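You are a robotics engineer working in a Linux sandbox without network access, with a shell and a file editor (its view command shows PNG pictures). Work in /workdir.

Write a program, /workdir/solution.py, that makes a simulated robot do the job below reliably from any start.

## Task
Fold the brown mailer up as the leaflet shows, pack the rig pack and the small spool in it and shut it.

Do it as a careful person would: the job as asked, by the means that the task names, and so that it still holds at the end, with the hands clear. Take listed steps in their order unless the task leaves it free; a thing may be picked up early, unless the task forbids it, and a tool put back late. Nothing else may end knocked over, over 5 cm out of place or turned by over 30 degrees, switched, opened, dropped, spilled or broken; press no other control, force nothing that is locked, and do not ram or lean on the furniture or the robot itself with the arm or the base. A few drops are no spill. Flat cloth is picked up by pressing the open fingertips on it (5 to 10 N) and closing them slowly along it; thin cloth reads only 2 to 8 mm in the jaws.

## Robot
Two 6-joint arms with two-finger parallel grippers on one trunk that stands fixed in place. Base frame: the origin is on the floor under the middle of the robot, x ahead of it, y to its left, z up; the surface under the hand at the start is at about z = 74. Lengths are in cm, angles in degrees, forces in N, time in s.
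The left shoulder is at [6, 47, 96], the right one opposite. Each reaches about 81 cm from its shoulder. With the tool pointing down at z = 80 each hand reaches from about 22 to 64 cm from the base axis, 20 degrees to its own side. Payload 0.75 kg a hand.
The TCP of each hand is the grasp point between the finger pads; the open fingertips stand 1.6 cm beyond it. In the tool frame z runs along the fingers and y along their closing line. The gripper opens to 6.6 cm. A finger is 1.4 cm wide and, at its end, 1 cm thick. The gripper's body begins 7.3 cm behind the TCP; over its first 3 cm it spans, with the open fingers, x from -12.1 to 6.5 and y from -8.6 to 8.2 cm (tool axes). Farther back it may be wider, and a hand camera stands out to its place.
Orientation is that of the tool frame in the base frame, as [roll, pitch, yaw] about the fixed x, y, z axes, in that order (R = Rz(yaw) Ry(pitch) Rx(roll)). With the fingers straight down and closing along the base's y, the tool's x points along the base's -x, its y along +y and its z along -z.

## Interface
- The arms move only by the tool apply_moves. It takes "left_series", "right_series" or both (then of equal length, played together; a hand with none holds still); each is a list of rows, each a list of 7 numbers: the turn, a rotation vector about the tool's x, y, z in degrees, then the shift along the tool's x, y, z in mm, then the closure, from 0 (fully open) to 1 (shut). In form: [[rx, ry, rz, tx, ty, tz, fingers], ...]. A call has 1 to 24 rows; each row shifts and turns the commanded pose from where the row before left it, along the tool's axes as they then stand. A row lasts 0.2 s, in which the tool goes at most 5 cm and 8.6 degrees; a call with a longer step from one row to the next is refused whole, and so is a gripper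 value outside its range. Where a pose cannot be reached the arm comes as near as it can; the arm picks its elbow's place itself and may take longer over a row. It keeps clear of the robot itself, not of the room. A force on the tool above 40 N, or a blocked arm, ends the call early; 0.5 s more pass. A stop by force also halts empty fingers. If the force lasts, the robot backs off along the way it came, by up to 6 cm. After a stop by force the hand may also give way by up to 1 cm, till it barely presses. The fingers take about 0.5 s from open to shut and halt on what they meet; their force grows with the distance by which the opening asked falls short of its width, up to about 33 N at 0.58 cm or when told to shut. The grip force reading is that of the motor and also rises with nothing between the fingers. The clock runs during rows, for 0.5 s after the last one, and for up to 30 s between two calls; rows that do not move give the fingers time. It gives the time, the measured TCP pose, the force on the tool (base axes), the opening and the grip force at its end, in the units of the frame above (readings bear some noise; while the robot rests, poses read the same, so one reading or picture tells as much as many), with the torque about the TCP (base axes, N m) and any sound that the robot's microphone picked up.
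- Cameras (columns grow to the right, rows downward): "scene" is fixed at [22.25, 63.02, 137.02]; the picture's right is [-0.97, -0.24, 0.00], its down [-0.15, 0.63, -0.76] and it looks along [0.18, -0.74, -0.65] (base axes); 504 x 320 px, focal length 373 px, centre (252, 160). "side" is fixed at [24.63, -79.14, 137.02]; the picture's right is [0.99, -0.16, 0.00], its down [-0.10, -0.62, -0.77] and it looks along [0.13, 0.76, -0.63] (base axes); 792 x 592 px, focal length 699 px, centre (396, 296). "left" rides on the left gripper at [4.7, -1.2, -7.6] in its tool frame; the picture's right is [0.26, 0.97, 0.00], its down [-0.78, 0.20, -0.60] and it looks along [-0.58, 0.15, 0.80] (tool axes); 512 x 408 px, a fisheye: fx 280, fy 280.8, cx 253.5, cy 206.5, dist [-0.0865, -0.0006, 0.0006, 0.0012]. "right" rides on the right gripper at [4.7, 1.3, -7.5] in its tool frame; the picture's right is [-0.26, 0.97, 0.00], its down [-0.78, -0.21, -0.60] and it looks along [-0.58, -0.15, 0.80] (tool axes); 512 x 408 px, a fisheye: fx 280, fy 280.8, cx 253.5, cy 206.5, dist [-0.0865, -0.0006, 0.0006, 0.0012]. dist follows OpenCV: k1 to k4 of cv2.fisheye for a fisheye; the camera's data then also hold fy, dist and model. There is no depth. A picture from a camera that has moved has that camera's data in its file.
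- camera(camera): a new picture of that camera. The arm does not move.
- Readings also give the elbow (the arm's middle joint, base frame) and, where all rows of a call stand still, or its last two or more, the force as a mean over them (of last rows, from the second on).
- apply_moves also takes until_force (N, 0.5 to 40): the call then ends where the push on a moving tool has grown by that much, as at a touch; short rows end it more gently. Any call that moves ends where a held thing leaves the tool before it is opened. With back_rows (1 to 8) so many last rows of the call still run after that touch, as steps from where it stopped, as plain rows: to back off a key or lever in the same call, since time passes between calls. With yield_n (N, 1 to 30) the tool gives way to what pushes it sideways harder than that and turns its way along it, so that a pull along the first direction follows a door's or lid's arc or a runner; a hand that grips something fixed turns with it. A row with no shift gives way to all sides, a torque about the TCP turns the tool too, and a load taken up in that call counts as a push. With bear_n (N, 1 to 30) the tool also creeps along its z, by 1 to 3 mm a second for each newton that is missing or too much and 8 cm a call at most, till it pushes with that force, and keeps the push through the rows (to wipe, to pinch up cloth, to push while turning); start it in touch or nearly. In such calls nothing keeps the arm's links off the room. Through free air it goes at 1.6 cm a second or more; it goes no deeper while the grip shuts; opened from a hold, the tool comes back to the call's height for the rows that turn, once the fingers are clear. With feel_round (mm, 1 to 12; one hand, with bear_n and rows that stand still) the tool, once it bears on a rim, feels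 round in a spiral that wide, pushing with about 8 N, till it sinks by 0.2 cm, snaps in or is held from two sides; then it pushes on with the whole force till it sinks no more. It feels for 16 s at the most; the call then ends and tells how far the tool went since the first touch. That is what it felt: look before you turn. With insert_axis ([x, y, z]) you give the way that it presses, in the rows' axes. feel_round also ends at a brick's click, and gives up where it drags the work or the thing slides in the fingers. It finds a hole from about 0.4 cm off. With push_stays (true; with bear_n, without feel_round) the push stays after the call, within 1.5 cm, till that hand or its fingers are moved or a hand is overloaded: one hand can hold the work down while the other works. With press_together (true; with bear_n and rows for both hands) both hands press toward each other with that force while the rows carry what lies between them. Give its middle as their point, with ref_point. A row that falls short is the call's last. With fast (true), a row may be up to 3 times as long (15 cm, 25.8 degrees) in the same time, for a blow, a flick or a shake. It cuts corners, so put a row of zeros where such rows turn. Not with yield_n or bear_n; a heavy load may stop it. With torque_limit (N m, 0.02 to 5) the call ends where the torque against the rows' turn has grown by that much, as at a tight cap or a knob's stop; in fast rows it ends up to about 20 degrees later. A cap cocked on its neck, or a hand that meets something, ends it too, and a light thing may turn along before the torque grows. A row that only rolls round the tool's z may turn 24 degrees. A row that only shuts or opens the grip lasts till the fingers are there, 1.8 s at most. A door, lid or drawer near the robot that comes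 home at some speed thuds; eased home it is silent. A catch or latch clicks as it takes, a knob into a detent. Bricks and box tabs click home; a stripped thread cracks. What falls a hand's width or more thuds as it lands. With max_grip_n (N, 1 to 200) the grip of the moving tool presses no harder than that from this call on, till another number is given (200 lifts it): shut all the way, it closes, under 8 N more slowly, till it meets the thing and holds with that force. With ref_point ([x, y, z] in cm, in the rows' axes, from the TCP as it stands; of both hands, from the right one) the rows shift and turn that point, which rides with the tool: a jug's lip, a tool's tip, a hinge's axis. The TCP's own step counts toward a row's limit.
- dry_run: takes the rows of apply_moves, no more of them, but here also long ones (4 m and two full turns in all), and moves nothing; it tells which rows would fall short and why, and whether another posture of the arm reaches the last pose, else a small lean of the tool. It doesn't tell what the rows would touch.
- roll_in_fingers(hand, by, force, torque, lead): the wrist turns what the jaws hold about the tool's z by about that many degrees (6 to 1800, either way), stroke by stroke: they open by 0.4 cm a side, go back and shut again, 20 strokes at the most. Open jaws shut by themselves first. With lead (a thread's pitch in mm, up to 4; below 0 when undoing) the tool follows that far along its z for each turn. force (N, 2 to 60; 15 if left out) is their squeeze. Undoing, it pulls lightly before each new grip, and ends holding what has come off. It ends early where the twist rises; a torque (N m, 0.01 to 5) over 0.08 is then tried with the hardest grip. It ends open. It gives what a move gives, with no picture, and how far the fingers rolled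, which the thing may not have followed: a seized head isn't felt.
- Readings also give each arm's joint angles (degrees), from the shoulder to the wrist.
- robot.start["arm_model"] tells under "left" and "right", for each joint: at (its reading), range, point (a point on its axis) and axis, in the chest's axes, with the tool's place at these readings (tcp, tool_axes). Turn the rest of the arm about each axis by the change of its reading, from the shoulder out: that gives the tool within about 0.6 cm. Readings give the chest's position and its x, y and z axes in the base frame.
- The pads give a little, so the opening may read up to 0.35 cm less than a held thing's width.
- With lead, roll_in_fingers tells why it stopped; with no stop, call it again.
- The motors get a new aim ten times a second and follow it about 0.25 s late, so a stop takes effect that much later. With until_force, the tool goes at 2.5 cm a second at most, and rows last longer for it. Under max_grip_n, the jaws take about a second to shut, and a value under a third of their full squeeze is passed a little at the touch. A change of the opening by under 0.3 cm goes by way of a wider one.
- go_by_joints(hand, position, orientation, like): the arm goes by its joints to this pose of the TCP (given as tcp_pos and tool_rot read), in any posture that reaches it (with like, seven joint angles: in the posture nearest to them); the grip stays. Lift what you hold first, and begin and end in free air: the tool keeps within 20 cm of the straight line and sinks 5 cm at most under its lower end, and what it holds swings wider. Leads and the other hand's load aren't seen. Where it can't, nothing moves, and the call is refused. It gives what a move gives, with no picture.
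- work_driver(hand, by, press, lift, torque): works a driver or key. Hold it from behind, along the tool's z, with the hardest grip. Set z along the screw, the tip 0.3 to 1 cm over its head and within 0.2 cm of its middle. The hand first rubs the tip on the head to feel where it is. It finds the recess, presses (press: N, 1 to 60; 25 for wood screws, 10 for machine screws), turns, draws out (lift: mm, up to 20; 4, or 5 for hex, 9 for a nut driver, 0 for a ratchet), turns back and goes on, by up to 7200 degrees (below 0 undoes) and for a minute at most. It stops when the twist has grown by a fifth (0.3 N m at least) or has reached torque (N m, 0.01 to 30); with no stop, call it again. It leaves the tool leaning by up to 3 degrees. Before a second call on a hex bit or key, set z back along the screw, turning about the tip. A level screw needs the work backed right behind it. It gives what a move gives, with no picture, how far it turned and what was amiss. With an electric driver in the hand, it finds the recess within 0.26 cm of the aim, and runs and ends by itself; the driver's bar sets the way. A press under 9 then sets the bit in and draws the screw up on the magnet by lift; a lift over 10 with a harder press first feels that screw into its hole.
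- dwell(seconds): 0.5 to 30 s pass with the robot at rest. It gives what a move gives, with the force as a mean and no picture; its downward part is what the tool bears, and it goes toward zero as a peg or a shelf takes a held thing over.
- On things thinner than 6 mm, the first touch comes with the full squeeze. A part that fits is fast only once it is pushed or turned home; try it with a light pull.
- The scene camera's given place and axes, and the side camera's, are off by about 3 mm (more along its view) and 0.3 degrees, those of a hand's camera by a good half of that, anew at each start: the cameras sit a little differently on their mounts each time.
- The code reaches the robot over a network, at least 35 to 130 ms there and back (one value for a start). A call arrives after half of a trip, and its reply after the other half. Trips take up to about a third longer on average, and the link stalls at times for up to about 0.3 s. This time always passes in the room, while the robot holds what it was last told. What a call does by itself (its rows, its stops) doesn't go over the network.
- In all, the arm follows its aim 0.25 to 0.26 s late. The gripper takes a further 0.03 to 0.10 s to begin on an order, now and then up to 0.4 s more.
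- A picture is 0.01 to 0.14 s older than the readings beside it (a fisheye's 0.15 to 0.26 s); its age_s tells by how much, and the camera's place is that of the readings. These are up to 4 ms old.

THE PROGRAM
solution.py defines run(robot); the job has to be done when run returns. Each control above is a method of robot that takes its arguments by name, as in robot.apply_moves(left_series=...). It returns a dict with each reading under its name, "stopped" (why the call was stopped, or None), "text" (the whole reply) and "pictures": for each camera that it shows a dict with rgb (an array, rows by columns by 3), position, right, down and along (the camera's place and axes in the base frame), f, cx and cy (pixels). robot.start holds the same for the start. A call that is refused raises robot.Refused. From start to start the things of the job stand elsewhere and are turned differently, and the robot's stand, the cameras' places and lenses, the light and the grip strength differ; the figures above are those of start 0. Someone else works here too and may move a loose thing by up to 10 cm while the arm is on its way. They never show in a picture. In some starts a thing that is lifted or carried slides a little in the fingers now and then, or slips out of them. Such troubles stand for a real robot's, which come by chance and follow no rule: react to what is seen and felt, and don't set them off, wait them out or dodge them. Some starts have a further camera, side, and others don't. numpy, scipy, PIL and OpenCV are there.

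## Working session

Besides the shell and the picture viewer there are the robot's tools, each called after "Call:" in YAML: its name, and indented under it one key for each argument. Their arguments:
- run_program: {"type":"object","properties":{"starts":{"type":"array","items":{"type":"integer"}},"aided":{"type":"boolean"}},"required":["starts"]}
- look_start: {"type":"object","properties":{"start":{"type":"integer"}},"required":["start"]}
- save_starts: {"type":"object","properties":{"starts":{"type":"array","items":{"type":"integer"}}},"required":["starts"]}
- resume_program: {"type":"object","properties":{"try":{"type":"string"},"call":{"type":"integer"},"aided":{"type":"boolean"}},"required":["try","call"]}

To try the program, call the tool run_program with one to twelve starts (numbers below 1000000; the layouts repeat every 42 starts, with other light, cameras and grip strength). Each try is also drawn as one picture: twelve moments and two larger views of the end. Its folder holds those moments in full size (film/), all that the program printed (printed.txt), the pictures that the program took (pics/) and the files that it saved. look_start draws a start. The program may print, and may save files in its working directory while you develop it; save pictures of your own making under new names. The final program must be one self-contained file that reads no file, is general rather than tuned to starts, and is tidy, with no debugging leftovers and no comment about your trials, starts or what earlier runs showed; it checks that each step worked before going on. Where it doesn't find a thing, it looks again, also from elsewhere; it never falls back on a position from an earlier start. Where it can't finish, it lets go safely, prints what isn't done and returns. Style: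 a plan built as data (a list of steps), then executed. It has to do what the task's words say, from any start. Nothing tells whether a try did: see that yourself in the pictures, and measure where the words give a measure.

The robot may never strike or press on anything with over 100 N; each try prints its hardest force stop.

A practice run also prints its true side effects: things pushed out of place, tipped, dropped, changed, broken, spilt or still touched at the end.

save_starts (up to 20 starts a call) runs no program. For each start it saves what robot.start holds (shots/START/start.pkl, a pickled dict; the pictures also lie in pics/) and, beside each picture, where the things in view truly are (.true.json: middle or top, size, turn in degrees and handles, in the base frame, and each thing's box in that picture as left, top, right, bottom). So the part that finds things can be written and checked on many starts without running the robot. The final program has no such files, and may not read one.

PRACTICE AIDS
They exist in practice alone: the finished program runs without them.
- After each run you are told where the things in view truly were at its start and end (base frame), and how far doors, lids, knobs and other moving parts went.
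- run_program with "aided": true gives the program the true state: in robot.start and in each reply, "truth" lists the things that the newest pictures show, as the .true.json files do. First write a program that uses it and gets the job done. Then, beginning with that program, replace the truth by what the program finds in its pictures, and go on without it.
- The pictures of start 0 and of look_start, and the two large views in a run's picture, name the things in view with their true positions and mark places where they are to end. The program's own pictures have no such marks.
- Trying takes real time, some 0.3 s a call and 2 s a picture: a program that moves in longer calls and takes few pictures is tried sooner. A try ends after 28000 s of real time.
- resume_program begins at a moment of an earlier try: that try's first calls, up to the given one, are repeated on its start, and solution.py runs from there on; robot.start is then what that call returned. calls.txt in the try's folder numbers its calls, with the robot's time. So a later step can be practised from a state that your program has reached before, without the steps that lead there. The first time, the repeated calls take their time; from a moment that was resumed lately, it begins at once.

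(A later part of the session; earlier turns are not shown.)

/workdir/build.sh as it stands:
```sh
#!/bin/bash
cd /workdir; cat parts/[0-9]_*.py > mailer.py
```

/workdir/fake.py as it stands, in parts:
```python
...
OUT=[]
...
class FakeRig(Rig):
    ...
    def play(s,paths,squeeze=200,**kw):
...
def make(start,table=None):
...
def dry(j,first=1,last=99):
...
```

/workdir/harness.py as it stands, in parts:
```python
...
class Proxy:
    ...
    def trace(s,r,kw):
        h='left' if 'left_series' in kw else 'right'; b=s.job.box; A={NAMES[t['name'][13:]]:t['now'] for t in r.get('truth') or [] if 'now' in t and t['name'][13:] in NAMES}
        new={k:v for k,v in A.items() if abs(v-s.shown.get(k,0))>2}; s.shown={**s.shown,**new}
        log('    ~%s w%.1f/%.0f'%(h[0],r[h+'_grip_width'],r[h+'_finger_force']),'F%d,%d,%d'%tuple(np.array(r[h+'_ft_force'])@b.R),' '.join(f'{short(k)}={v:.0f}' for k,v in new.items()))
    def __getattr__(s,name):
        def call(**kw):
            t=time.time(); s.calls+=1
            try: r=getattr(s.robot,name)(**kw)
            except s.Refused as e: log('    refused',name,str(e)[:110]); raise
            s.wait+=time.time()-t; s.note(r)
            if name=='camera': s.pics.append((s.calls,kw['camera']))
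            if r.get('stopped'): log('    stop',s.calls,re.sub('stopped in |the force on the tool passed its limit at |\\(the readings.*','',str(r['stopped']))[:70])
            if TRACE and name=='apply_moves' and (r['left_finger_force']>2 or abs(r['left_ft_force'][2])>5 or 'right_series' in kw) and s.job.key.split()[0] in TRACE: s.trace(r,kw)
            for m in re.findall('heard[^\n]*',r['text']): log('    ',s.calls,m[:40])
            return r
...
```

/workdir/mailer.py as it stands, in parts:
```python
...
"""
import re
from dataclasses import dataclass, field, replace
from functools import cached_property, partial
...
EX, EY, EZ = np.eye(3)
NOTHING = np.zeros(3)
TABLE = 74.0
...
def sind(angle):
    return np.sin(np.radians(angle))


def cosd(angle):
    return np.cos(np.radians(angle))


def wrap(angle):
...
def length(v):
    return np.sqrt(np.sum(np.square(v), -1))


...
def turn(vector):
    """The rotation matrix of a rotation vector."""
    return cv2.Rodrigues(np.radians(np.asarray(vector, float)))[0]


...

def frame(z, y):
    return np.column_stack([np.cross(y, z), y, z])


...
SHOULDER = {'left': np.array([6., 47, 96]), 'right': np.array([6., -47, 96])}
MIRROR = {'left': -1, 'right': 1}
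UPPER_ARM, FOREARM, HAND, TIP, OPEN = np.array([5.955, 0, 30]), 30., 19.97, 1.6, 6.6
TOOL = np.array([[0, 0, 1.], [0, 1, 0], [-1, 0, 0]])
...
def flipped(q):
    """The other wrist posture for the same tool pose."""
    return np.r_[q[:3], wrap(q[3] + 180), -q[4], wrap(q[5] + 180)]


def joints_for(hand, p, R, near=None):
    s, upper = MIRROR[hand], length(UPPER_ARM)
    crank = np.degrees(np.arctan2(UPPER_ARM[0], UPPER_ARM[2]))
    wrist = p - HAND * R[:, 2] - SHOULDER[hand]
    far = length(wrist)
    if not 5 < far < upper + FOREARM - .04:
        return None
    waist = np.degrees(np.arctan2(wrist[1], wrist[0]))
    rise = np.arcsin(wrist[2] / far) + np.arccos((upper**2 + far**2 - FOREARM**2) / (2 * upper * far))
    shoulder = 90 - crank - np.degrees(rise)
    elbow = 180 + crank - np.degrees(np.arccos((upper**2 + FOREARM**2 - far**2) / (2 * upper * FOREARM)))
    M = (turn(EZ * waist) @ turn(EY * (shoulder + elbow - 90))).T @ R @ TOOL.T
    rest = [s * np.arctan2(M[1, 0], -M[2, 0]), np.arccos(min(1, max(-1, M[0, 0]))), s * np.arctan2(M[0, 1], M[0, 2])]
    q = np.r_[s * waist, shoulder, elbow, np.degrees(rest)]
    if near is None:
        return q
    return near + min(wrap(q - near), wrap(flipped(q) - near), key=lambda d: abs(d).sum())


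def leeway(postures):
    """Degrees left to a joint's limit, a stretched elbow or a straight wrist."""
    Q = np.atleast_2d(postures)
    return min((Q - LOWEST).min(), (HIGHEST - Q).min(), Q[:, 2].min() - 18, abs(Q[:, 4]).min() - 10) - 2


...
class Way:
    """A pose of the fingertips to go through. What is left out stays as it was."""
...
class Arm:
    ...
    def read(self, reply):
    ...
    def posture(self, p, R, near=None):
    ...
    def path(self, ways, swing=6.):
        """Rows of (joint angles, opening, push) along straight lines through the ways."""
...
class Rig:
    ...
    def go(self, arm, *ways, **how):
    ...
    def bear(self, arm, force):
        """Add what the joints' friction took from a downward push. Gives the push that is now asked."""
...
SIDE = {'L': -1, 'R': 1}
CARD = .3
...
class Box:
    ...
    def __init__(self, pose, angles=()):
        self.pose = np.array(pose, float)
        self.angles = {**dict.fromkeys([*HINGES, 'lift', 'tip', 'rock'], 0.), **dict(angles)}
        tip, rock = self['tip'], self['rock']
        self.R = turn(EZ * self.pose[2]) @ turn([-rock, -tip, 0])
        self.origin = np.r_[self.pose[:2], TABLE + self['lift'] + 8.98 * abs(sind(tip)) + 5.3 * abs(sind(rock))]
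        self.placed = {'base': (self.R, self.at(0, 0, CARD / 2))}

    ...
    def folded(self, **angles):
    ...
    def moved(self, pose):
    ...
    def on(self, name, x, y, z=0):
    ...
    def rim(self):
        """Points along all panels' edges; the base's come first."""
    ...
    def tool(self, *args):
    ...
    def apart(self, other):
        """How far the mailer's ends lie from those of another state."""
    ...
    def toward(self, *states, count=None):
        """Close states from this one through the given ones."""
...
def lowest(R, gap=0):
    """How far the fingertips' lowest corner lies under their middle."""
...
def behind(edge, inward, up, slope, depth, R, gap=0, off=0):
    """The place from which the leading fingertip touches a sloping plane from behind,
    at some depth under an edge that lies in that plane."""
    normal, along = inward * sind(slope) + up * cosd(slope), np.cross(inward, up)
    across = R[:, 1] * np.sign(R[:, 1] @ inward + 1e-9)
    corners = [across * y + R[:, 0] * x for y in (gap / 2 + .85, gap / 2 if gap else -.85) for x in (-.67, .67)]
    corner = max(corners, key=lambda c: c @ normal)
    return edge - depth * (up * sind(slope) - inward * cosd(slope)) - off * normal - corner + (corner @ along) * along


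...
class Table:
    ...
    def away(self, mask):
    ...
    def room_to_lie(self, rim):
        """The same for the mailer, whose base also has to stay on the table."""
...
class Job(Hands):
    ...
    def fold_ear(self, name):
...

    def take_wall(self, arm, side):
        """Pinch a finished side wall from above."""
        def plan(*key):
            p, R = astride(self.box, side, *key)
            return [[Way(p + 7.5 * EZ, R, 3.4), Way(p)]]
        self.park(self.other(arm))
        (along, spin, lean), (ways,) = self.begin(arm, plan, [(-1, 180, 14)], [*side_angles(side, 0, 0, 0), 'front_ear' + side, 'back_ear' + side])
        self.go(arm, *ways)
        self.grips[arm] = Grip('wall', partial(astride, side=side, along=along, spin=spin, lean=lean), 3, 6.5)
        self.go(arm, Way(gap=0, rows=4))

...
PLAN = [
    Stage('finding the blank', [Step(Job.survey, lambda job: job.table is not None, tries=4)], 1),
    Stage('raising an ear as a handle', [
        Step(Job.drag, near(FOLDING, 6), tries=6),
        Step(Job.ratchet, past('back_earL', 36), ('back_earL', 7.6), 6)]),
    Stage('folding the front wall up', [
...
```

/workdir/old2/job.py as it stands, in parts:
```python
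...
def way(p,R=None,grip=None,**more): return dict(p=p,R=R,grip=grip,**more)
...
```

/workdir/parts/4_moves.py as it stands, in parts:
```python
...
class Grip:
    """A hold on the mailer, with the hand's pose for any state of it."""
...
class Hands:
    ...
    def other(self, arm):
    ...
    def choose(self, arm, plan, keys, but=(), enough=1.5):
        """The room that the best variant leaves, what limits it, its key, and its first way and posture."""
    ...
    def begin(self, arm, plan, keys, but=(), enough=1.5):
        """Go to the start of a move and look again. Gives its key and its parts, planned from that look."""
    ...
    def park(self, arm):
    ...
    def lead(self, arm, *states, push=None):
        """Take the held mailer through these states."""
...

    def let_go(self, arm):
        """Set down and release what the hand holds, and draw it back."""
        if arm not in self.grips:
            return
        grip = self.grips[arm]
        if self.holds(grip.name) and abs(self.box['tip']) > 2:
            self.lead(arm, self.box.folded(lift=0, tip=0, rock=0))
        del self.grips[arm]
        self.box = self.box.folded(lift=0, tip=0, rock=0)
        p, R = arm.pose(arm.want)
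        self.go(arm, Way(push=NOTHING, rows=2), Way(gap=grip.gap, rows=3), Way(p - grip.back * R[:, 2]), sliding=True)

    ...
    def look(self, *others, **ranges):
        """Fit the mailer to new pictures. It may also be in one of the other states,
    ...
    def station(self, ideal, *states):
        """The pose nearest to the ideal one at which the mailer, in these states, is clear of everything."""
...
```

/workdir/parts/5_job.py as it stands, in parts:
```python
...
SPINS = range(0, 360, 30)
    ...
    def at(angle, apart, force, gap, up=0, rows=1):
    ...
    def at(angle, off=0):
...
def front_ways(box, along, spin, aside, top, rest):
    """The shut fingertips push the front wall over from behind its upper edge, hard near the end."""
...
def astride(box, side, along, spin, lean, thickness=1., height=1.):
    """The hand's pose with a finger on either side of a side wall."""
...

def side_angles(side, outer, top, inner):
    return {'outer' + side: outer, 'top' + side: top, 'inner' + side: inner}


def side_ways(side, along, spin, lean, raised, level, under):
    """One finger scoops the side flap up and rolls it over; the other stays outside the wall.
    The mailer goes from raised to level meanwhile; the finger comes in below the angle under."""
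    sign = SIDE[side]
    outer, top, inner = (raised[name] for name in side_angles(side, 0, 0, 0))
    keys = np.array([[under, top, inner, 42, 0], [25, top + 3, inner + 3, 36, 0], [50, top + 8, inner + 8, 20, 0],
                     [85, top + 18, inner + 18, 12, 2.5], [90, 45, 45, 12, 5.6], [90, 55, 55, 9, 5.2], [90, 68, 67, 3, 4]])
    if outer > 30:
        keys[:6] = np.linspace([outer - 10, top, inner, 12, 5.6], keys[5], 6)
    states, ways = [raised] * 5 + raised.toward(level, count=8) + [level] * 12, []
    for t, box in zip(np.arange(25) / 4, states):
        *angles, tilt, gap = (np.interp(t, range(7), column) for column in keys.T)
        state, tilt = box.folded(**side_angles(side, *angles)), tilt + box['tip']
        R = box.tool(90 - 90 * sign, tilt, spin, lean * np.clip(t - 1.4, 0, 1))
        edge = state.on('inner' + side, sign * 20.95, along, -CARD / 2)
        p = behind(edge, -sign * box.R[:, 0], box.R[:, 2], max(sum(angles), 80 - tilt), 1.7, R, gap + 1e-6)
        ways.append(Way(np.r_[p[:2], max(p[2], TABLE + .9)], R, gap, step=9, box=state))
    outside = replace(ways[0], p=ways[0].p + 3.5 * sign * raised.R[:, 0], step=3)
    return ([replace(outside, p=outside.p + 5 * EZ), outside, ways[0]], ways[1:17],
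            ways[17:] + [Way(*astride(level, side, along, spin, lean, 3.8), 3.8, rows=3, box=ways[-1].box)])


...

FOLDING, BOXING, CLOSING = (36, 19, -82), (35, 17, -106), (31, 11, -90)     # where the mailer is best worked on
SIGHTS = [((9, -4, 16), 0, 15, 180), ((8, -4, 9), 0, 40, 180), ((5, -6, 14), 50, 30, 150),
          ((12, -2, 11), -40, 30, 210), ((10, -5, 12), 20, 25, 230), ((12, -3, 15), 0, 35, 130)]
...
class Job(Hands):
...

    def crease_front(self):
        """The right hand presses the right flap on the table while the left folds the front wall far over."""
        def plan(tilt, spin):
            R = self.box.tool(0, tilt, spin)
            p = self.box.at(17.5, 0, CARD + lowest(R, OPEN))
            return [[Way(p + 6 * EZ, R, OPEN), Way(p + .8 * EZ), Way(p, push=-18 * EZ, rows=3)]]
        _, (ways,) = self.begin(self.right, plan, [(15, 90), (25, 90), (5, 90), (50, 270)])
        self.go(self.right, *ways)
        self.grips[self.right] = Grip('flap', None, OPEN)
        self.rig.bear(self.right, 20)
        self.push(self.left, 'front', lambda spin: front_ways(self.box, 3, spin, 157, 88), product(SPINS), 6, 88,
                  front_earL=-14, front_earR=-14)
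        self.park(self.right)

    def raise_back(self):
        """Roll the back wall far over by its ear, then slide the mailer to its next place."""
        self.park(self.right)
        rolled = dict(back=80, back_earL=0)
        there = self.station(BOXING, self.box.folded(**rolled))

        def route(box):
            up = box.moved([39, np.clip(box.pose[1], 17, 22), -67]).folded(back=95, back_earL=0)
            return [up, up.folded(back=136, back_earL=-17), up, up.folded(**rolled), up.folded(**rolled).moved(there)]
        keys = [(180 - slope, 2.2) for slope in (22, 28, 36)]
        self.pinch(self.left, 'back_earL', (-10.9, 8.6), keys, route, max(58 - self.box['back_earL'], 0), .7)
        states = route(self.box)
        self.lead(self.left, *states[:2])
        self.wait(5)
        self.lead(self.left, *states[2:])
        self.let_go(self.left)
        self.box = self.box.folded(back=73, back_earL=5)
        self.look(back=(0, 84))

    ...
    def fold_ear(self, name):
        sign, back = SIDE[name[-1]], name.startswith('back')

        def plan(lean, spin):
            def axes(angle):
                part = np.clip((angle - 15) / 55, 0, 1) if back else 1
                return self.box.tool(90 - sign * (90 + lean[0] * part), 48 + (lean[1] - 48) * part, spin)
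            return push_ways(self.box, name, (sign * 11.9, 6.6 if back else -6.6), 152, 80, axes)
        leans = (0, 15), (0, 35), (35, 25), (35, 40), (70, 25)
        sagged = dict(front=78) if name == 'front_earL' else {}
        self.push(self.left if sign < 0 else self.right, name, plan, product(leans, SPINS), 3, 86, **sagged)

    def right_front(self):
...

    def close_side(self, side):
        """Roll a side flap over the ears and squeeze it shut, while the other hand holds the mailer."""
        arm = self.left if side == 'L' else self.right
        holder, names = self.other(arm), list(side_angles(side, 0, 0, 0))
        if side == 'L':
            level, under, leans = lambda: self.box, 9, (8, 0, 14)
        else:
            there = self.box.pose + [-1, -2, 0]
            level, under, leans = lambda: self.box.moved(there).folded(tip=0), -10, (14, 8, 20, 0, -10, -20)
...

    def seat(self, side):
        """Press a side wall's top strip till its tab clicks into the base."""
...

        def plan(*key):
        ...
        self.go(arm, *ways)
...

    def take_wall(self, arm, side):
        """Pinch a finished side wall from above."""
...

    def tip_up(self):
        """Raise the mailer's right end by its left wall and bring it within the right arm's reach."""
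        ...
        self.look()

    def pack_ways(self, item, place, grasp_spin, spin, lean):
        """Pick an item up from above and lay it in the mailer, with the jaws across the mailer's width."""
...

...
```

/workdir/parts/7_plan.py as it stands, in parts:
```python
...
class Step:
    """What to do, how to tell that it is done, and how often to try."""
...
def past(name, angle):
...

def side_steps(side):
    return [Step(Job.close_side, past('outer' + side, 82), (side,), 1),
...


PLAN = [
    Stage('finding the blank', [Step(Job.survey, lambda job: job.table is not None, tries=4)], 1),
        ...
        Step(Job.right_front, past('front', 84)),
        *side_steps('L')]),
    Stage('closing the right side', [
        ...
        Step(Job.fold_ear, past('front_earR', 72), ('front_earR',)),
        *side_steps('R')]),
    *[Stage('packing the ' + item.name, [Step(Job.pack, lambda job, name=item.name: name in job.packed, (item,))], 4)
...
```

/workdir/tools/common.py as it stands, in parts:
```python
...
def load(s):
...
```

View /tmp/m.png

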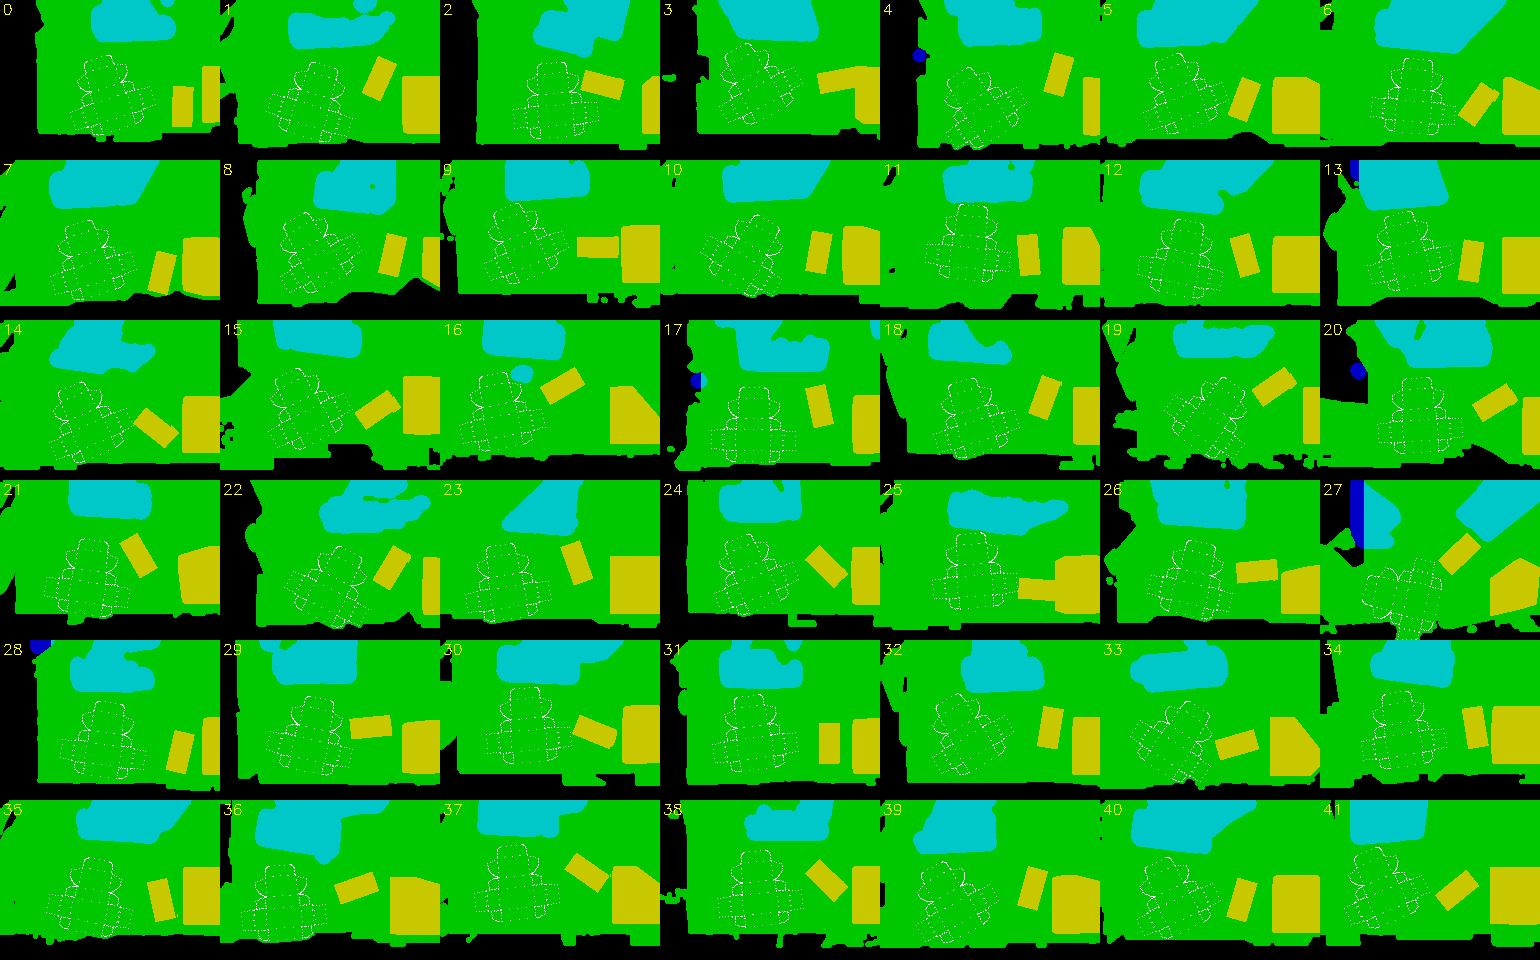

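```bash
cd /workdir && python - <<'E'
p='parts/5_job.py'; s=open(p).read()
a=s.index("    def crease_front(self):"); b=s.index("    def raise_back(self):")
s=s[:a]+'''    def crease_front(self):
        """The right hand presses the right flap on the table while the left folds the front wall far over.
        The nearer the two are to one line, the less the blank turns away."""
        def plan(x, tilt, spin):
            R = self.box.tool(0, tilt, spin)
            p = self.box.at(x, 2.5, CARD + lowest(R))
            return [[Way(p + 6 * EZ, R, 0), Way(p + .8 * EZ), Way(p, push=-18 * EZ, rows=3)]]
        choices = [list(product([x], (45, 35, 52), (0, 180, 270))) for x in (11.5, 13, 15, 17.5)]
        keys = next((keys for keys in choices if self.choose(self.right, plan, keys)[0] > .6), choices[-1])
        _, (ways,) = self.begin(self.right, plan, keys)
        self.go(self.right, *ways)
        self.grips[self.right] = Grip('flap', None, 0)
        self.rig.bear(self.right, 20)
        self.push(self.left, 'front', lambda *key: front_ways(self.box, 6.8, *key, 157, 88), product(SPINS, (0, 15)), 6, 88,
                  front_earL=-14, front_earR=-14)
        self.park(self.right)

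'''+s[b:]
a=s.index("    def close_side(self, side):"); b=s.index("    def seat(self, side):")
s=s[:a]+'''    def close_left(self):
        """The right hand raises the mailer so that the left gets under the flap and rolls it over."""
        key, (scoop, lift, roll) = self.begin(self.left, lambda *key: side_ways('L', *key, self.box, self.box, 9),
                                              product((-.4, -1.1), (180, 0), (8, 0, 14)), side_angles('L'))
        level = self.box
        self.lead(self.right, level.folded(tip=-5, lift=1.05) if level['outerL'] < 30 else level)
        self.go(self.left, *scoop)
        self.lead(self.right, level, push=16)
        self.go(self.left, *lift, *roll)
        self.latch(self.left, 'L', *key)

    def close_right(self):
        """The left hand sets the tipped mailer down while the right raises the flap, and then makes way."""
        left, right = self.left, self.right
        there = self.station(CLOSING, self.box.folded(tip=0, **side_angles('R', 90, 90, 90)))
        plan = lambda *key: side_ways('R', *key, self.box, self.box.moved(there).folded(tip=0), -10)
        keys = list(product((-.4,), (180, 0), (14, 8, 20, 0, -10)))
        self.present(right, plan, keys, side_angles('R'), self.tipped())
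        key, (scoop, lift, roll) = self.begin(right, plan, keys, side_angles('R'))
        self.go(right, *scoop)
        held = [Way(*self.grips[left].pose(way.box), step=9) for way in lift]
        self.rig.play({right: right.path(lift, 20), left: left.path(held, 20)})
        self.box = lift[-1].box
        self.let_go(left)
        self.go(left, Way(left.pose(left.want)[0] + 1.5 * EZ - 7 * self.box.R[:, 0]))
        self.go(right, *roll)
        self.latch(right, 'R', *key)

    def latch(self, arm, side, along, spin, lean):
        """Squeeze the double wall and rock the hand, now hard, now lightly, till the tab drops into its slot."""
        box, clicks = self.box, self.rig.clicks
        p, upright = astride(box, side, along, spin, lean)
        self.box = box.folded(**side_angles(side, 90, 79, 100), front=87, back=90,
                              **{'front_ear' + side: 90, 'back_ear' + side: 90})
        self.go(arm, Way(p, upright, 0, rows=2), Way(rows=2))
        for gap, push, tilts in ROCKING:
            self.go(arm, *[Way(p, box.tool(90 + 90 * SIDE[side], tilt, spin, lean), gap, -push * EZ, 3) for tilt in tilts],
                    sliding=True)
            if self.rig.clicks > clicks:
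                break
        self.go(arm, Way(p, upright, push=NOTHING, rows=2), Way(gap=3, rows=3), Way(p + 7.5 * EZ), sliding=True)
        self.look(*(self.box.folded(**side_angles(side, 51, *sprung)) for sprung in ((54, 62), (37, 67))), box)

'''+s[b:]
a=s.index("    def tip_up(self):"); b=s.index("    def pack_ways(")
s=s[:a]+'''    def tipped(self):
        """States with the right end in the air, those that suit the right arm best first."""
        ranked = sorted(product((0, -2, 3), (0, 2, 4, 7, 10), (0, -12, 12, -24), (0, 6, 12)),
                        key=lambda change: length(np.multiply(change, [1, 1, .25, .5])))
        return [self.box.moved(np.add(TIPPED, change[:3])).folded(tip=10 + change[3]) for change in ranked]

    def tip_up(self):
        """Raise the mailer's right end by its left wall."""
        self.take_wall(self.left, 'L')
        self.lead(self.left, self.box.folded(tip=10))

'''+s[b:]
s=s.replace("""        sagged = dict(front=78) if name == 'front_earL' else {}
        self.push(self.left if sign < 0 else self.right, name, plan, product(leans, SPINS), 3, 86, **sagged)
""","""        keys, sagged = list(product(leans, SPINS)), dict(front=78) if name == 'front_earL' else {}
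        if sign > 0:
            self.present(self.right, plan, keys, [name], self.tipped())
        self.push(self.left if sign < 0 else self.right, name, plan, keys, 3, 86, **sagged)
""")
s=s.replace("def side_angles(side, outer, top, inner):","def side_angles(side, outer=0, top=0, inner=0):")
s=s.replace("side_angles(side, 0, 0, 0)","side_angles(side)")
s=s.replace("""FOLDING, BOXING, CLOSING = (36, 19, -82), (35, 17, -106), (31, 11, -90)     # where the mailer is best worked on
""","""# Where the mailer is best worked on.
FOLDING, BOXING, TIPPED, CLOSING = (36, 19, -82), (35, 17, -106), (32, 13, -90), (31, 11, -90)
# The opening, the downward push and the inward tilts with which a side wall's tab is worked into its slot.
ROCKING = [(0, 5, (8, 0, 8)), (.65, 3, (4, -2, 5)), (0, 12, (-5, 11)), (.85, 3, (4, -1, 4)), (0, 18, (-2, 14, 0, 14)),
           (.5, 8, (-4, 8, -4, 8))]
""")
open(p,'w').write(s)

p='parts/4_moves.py'; s=open(p).read()
s=s.replace('''    def let_go(self, arm):''','''    def present(self, arm, plan, keys, but, states):
        """The other hand brings the mailer to the first of the states in which this one has room for a move."""
        holder, best = self.other(arm), (-99, self.box)
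        box, want = self.box, holder.want
        for state in states:
            q = holder.posture(*self.grips[holder].pose(state), want)
            room = -99 if q is None else min(leeway(q) / 5, self.table.room_to_lie(state.rim()) - .3)
            if room > best[0]:
                self.box, holder.want = state, q
                best = max(best, (min(room, self.choose(arm, plan, keys, but, .8)[0]), state), key=lambda pair: pair[0])
                self.box, holder.want = box, want
            if best[0] > .6:
                break
        state = best[1]
        if box.apart(state) > 1 or state['tip'] != box['tip']:
            self.park(arm)
            self.lead(holder, box.folded(tip=max(state['tip'], box['tip'])), state)

    def let_go(self, arm):''')
open(p,'w').write(s)

p='parts/7_plan.py'; s=open(p).read()
a=s.index("def side_steps(side):"); b=s.index("PLAN = [")
s=s[:a]+"def seated(side):\n    return lambda job: side in job.seated\n\n\n"+s[b:]
s=s.replace("*side_steps('L')])","Step(Job.close_left, past('outerL', 82), tries=1),\n        Step(Job.seat, seated('L'), ('L',))])")
s=s.replace("*side_steps('R')])","Step(Job.close_right, past('outerR', 82), tries=1),\n        Step(Job.seat, seated('R'), ('R',))])")
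open(p,'w').write(s)
E
./build.sh; cat > scan.py <<'E'
import sys; sys.path.insert(0,'/workdir')
from fake import *
tables=pickle.load(open('/workdir/ck/tables.pkl','rb'))
_ap=Job.approach; CH=[]
def approach(s,arm,*a,**k):
    try: return _ap(s,arm,*a,**k)
    finally: CH.append(OUT[-1])
Job.approach=approach
for s in map(int,sys.argv[1:]):
    j=make(s,tables[s]); CH.clear(); t=time.time()
    try: why=dry(j)
    except Exception as e: why=traceback.format_exc()[-300:]
    low={}
    for k,r,what,key,pose in CH:
        if r<(.25 if not(k=='raise_back' and what=='table') else -.2): low[k]='%.1f %s'%(r,what[:6])
    print(s,'%ds'%(time.time()-t),'; '.join(f'{k} {v}' for k,v in low.items()),'=> '+why if why else '',flush=True)
E
export OMP_NUM_THREADS=1; (python scan.py $(seq 0 2 41) > /tmp/s0.txt 2>&1 &); timeout 570 python scan.py $(seq 1 2 41) > /tmp/s1.txt 2>&1; sort -n /tmp/s0.txt /tmp/s1.txt | cut -c1-230
```

```text
0 45s pack rig pack -0.0 mailer 
1 34s  => close_right: the left arm does not reach at [  35.   13. -102.]
2 38s pack rig pack -0.1 mailer; pack small spool 0.0 mailer 
3 38s pack rig pack -0.0 mailer; pack small spool -0.0 mailer 
4 47s pack rig pack -0.0 mailer; pack small spool -0.0 mailer 
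5 43s  => close_right: the left arm does not reach at [  35.   13. -102.]
6 45s  => close_right: the left arm does not reach at [  35.   13. -102.]
7 53s pack rig pack -0.0 mailer 
8 46s pack rig pack -0.0 mailer 
9 38s  => close_right: the left arm does not reach at [  35.   13. -102.]
10 40s  => close_right: the left arm does not reach at [  35.   13. -102.]
11 43s  => close_right: the left arm does not reach at [  35.   13. -102.]
12 43s  => close_right: the left arm does not reach at [  35.   13. -102.]
13 42s  => close_right: the left arm does not reach at [  35.   13. -102.]
14 39s  => close_right: the left arm does not reach at [  35.   13. -102.]
15 35s  => close_right: the left arm does not reach at [  35.   13. -102.]
16 3s crease_front -99.0 joints => crease_front: the right arm has no room for the joints at [ 34.  24. -70.]
17 43s pack rig pack -0.0 mailer; pack small spool 0.2 mailer 
18 45s pack rig pack -0.0 mailer; pack small spool -0.0 mailer 
19 45s pack rig pack -0.0 mailer; pack small spool -0.0 mailer 
20 41s pack rig pack -0.0 mailer; pack small spool -0.0 mailer 
21 34s  => close_right: the left arm does not reach at [  35.   13. -102.]
22 42s pack rig pack -0.0 mailer; pack small spool 0.2 mailer 
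23 30s crease_front -0.2 stand => close_right: the left arm does not reach at [  35.   13. -102.]
24 38s pack rig pack -0.1 mailer; pack small spool 0.1 mailer 
25 36s  => close_right: the left arm does not reach at [  35.   13. -102.]
26 36s  => close_right: the left arm does not reach at [  35.   13. -102.]
27 6s ratchet front -0.7 stand => ratchet front: the left arm has no room for the stand at [ 31.8  16.7 -93. ]
29 36s  => close_right: the left arm does not reach at [  35.   13. -102.]
```

```bash
cd /workdir && pkill -f scan.py; cat > /tmp/a.py <<'E'
import sys; sys.path.insert(0,'/workdir')
from fake import *
import cProfile,pstats
tables=pickle.load(open('/workdir/ck/tables.pkl','rb'))
j=make(13,tables[13]); pr=cProfile.Profile(); pr.enable(); dry(j,1,5); j.key='x'
j.tip_up(); j.fold_ear('back_earR'); j.fold_ear('front_earR'); print(j.box.pose,j.left.want); OUT.clear()
try: j.close_right()
except Stuck: print(traceback.format_exc()[-700:])
pr.disable(); print(j.left.want)
for o in OUT: print('%.1f'%o[1],o[2],o[3],o[4])
pstats.Stats(pr).sort_stats('tottime').print_stats(12)
E
OMP_NUM_THREADS=1 python /tmp/a.py 2>&1 | cut -c1-150
```

```text
[ 35.  13. -78.] [ 48.9  21.1 129.6 -28.7  15.7  88.9]
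Traceback (most recent call last):
  File "/tmp/a.py", line 7, in <module>
    try: j.close_right()
         ~~~~~~~~~~~~~^^
  File "/workdir/mailer.py", line 1535, in close_right
    self.rig.play({right: right.path(lift, 20), left: left.path(held, 20)})
                                                      ~~~~~~~~~^^^^^^^^^^
  File "/workdir/mailer.py", line 206, in path
    raise Stuck(f'the {self.name} arm does not reach')
mailer.Stuck: the left arm does not reach

[  32.9   23.5  129.  -111.5  -15.8  138.7]
-0.6 things around (-0.4, 180, 14) [ 32.  13. -90.]
-0.6 things around (-0.4, 180, 14) [ 32.  15. -90.]
-0.6 things around (-0.4, 180, 14) [ 30.  13. -90.]
0.1 joints (-0.4, 180, 14) [  32.   13. -102.]
-0.6 things around (-0.4, 180, 14) [ 32.  13. -78.]
-0.6 things around (-0.4, 180, 14) [ 35.  13. -90.]
-0.1 things around (-0.4, 180, 14) [ 32.  15. -78.]
-0.6 things around (-0.4, 180, 14) [ 30.  13. -78.]
-0.3 things around (-0.4, 180, 14) [ 30.  15. -78.]
-0.6 things around (-0.4, 180, 14) [  35.   13. -102.]
-0.6 things around (-0.4, 180, 14) [ 35.  13. -78.]
-0.6 things around (-0.4, 180, 14) [  35.   15. -102.]
0.1 things around (-0.4, 180, 14) [ 35.  15. -78.]
0.7 joints (-0.4, 180, 14) [  35.   13. -102.]
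0.6 joints (-0.4, 180, 14) [  35.   15. -102.]
-99.0 joints None [  32.   13. -114.]
-99.0 joints None [  32.   15. -114.]
0.4 joints (-0.4, 180, 14) [  35.   17. -102.]
0.3 joints (-0.4, 180, 14) [  32.   13. -102.]
-99.0 joints None [  32.   13. -114.]
-99.0 joints None [  35.   13. -114.]
0.2 joints (-0.4, 180, 14) [  32.   15. -102.]
-99.0 joints None [  32.   15. -114.]
-99.0 joints None [  35.   15. -114.]
-99.0 joints None [  32.   17. -114.]
-99.0 joints None [  30.   15. -102.]
0.7 joints (-0.4, 180, 14) [  35.   13. -102.]
0.9 joints (-0.4, 180, 14) [  35.   13. -102.]
         14197726 function calls (14104066 primitive calls) in 53.430 seconds

   Ordered by: internal time
   List reduced from 428 to 12 due to restriction <12>

   ncalls  tottime  percall  cumtime  percall filename:lineno(function)
   367513    5.163    0.000    5.163    0.000 {Rodrigues}
    55051    5.050    0.000   16.478    0.000 /workdir/mailer.py:108(joints_for)
   346338    2.006    0.000    2.006    0.000 {method 'reduce' of 'numpy.ufunc' objects}
177831/86656    1.688    0.000    3.382    0.000 /workdir/mailer.py:416(panel)
    17465    1.653    0.000    2.526    0.000 /workdir/mailer.py:986(<genexpr>)
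    19421    1.504    0.000    2.140    0.000 /workdir/mailer.py:381(beyond)
     3493    1.394    0.000    4.041    0.001 /workdir/mailer.py:446(distance)
   367513    1.281    0.000    6.884    0.000 /workdir/mailer.py:54(turn)
   895782    1.188    0.000    1.188    0.000 {built-in method numpy.array}
```

```bash
cd /workdir && python - <<'E'
p='parts/1_base.py'; s=open(p).read()
s=s.replace("import re\n","import math\nimport re\n")
s=s.replace("""    return np.sin(np.radians(angle))""","""    return math.sin(math.radians(angle))""").replace("""    return np.cos(np.radians(angle))""","""    return math.cos(math.radians(angle))""")
s=s.replace("""    return np.sqrt(np.sum(np.square(v), -1))""","""    return np.sqrt(np.square(v).sum(-1))""")
s=s.replace("""    return cv2.Rodrigues(np.radians(np.asarray(vector, float)))[0]
""","""    angle = math.hypot(*vector) + 1e-12
    x, y, z = (float(part) / angle for part in vector)
    s, c = sind(angle), cosd(angle)
    k = 1 - c
    return np.array([[c + k * x * x, k * x * y - s * z, k * x * z + s * y],
                     [k * x * y + s * z, c + k * y * y, k * y * z - s * x],
                     [k * x * z - s * y, k * y * z + s * x, c + k * z * z]])
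""")
s=s.replace("""def frame(z, y):
    return np.column_stack([np.cross(y, z), y, z])
""","""def cross(a, b):
    return np.array([a[1] * b[2] - a[2] * b[1], a[2] * b[0] - a[0] * b[2], a[0] * b[1] - a[1] * b[0]])


def frame(z, y):
    return np.array([cross(y, z), y, z]).T
""")
s=s.replace("""    return np.r_[q[:3], wrap(q[3] + 180), -q[4], wrap(q[5] + 180)]""","""    return np.array([q[0], q[1], q[2], wrap(q[3] + 180), -q[4], wrap(q[5] + 180)])""")
a=s.index("def joints_for("); b=s.index("def leeway(")
s=s[:a]+'''def joints_for(hand, p, R, near=None):
    s, upper, crank = MIRROR[hand], math.hypot(*UPPER_ARM), math.atan2(UPPER_ARM[0], UPPER_ARM[2])
    x, y, z = (p - HAND * R[:, 2] - SHOULDER[hand]).tolist()
    far = math.hypot(x, y, z)
    if not 5 < far < upper + FOREARM - .04:
        return None
    waist = math.degrees(math.atan2(y, x))
    rise = math.asin(z / far) + math.acos((upper**2 + far**2 - FOREARM**2) / (2 * upper * far))
    shoulder = 90 - math.degrees(crank + rise)
    elbow = 180 + math.degrees(crank - math.acos((upper**2 + FOREARM**2 - far**2) / (2 * upper * FOREARM)))
    M = (turn((0, 0, waist)) @ turn((0, shoulder + elbow - 90, 0))).T @ R @ TOOL.T
    wrist = s * math.atan2(M[1, 0], -M[2, 0]), math.acos(min(1, max(-1, M[0, 0]))), s * math.atan2(M[0, 1], M[0, 2])
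    q = np.array([s * waist, shoulder, elbow, *map(math.degrees, wrist)])
    if near is None:
        return q
    return near + min(wrap(q - near), wrap(flipped(q) - near), key=lambda d: abs(d).sum())


'''+s[b:]
open(p,'w').write(s)
p='parts/2_model.py'; s=open(p).read()
s=s.replace("np.cross(inward, up)","cross(inward, up)")
s=s.replace("self.origin = np.r_[self.pose[:2], TABLE + self['lift'] + 8.98 * abs(sind(tip)) + 5.3 * abs(sind(rock))]","self.origin = np.array([*self.pose[:2], TABLE + self['lift'] + 8.98 * abs(sind(tip)) + 5.3 * abs(sind(rock))])")
open(p,'w').write(s)

p='parts/5_job.py'; s=open(p).read()
a=s.index("    def take_wall(self, arm, side):"); b=s.index("    def pack_ways(")
s=s[:a]+'''    def take_wall(self, arm, side, *states):
        """Pinch a finished side wall from above, in a way that allows for these states."""
        def plan(*key):
            p, R = astride(self.box, side, *key)
            return [[Way(p + 7.5 * EZ, R, 3.4), Way(p)],
                    [Way(*astride(state, side, *key), 1, box=state) for state in self.box.toward(*states)[::3]]]
        self.park(self.other(arm))
        (along, spin, lean), (ways, _) = self.begin(arm, plan, product((-1,), (180, 0), (14, 7, 0, -7)),
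                                                    [*side_angles(side), 'front_ear' + side, 'back_ear' + side], 3)
        self.go(arm, *ways)
        self.grips[arm] = Grip('wall', partial(astride, side=side, along=along, spin=spin, lean=lean), 3, 6.5)
        self.go(arm, Way(gap=0, rows=4))

    def tipped(self):
        """States with the right end in the air, those that suit the right arm best first."""
        ranked = sorted(product((0, -2, 3), (0, 2, 4, 7), (0, -12, 12), (0, 2, 4)),
                        key=lambda change: length(np.multiply(change, [1, 1, .25, .8])))
        return [self.box.moved(np.add(TIPPED, change[:3])).folded(tip=10, lift=change[3]) for change in ranked]

    def tip_up(self):
        """Raise the mailer's right end by its left wall."""
        self.take_wall(self.left, 'L', self.box.folded(tip=10), self.tipped()[0], self.box.moved(CLOSING))
        self.lead(self.left, self.box.folded(tip=10))

'''+s[b:]
s=s.replace("self.box.folded(tip=0, **side_angles('R', 90, 90, 90))","self.box.folded(tip=0, lift=0, **side_angles('R', 90, 90, 90))").replace("self.box.moved(there).folded(tip=0)","self.box.moved(there).folded(tip=0, lift=0)")
open(p,'w').write(s)
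p='parts/4_moves.py'; s=open(p).read()
s=s.replace("""        if box.apart(state) > 1 or state['tip'] != box['tip']:
            self.park(arm)
            self.lead(holder, box.folded(tip=max(state['tip'], box['tip'])), state)""","""        if box.apart(state) + abs(state['lift'] - box['lift']) > 1:
            self.park(arm)
            self.lead(holder, box.folded(lift=max(state['lift'], box['lift'])), state)""")
open(p,'w').write(s)
E
./build.sh; grep -n "sind(\|cosd(" mailer.py | grep -n "np\.\(arange\|linspace\)" ; sed -i 's/if r<(.25 if not(k==.raise_back. and what==.table.) else -.2)/if r<(-.15 if k[:4] in("rais","pack") else .25)/' scan.py
export OMP_NUM_THREADS=1; (python scan.py 1 5 6 9 10 11 12 13 > /tmp/s0.txt 2>&1 &); timeout 570 python scan.py 14 16 21 23 33 36 41 40 > /tmp/s1.txt 2>&1; sleep 10; sort -n /tmp/s0.txt /tmp/s1.txt | cut -c1-230
```

```text
1 22s  
5 28s  
6 24s  
9 22s  
10 22s  
11 24s  
12 22s  
14 24s  
16 3s crease_front -99.0 joints => crease_front: the right arm has no room for the joints at [ 34.  24. -70.]
21 23s  
23 22s crease_front -0.2 stand 
33 29s hold_back -0.3 things 
36 21s  
40 26s  
41 23s ratchet front -0.1 stand; crease_front -0.2 stand; hold_back 0.1 things 
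```

```bash
cd /workdir && sed -i 's/for x in (11.5, 13, 15, 17.5)\]/for x in (11.5, 13, 15, 17.5, 19.7)]/' parts/5_job.py && ./build.sh && sed -i "s/'close_side'/'close_left','close_right'/" solution.py; cat > solution.py <<'E'
import sys; sys.path.insert(0,'/workdir')
from harness import *
def run(robot):
    for st in PLAN: st.rounds=min(st.rounds,2)
    go(robot,trace=['close_left','close_right','seat','tuck_in','press_lid'])
E
sed -i "s/(r\['left_finger_force'\]>2 or abs(r\['left_ft_force'\]\[2\])>5 or 'right_series' in kw)/(lambda h:r[h+'_grip_width']>.5 and r[h+'_finger_force']>2 or r[h+'_ft_force'][2]>7)('left' if 'left_series' in kw else 'right')/" harness.py; sed -i "s/w%.1f\/%.0f'%(h\[0\]/w%.2f\/%.0f'%(h[0]/" harness.py; grep -c "lambda h" harness.py
```

```text
1
```

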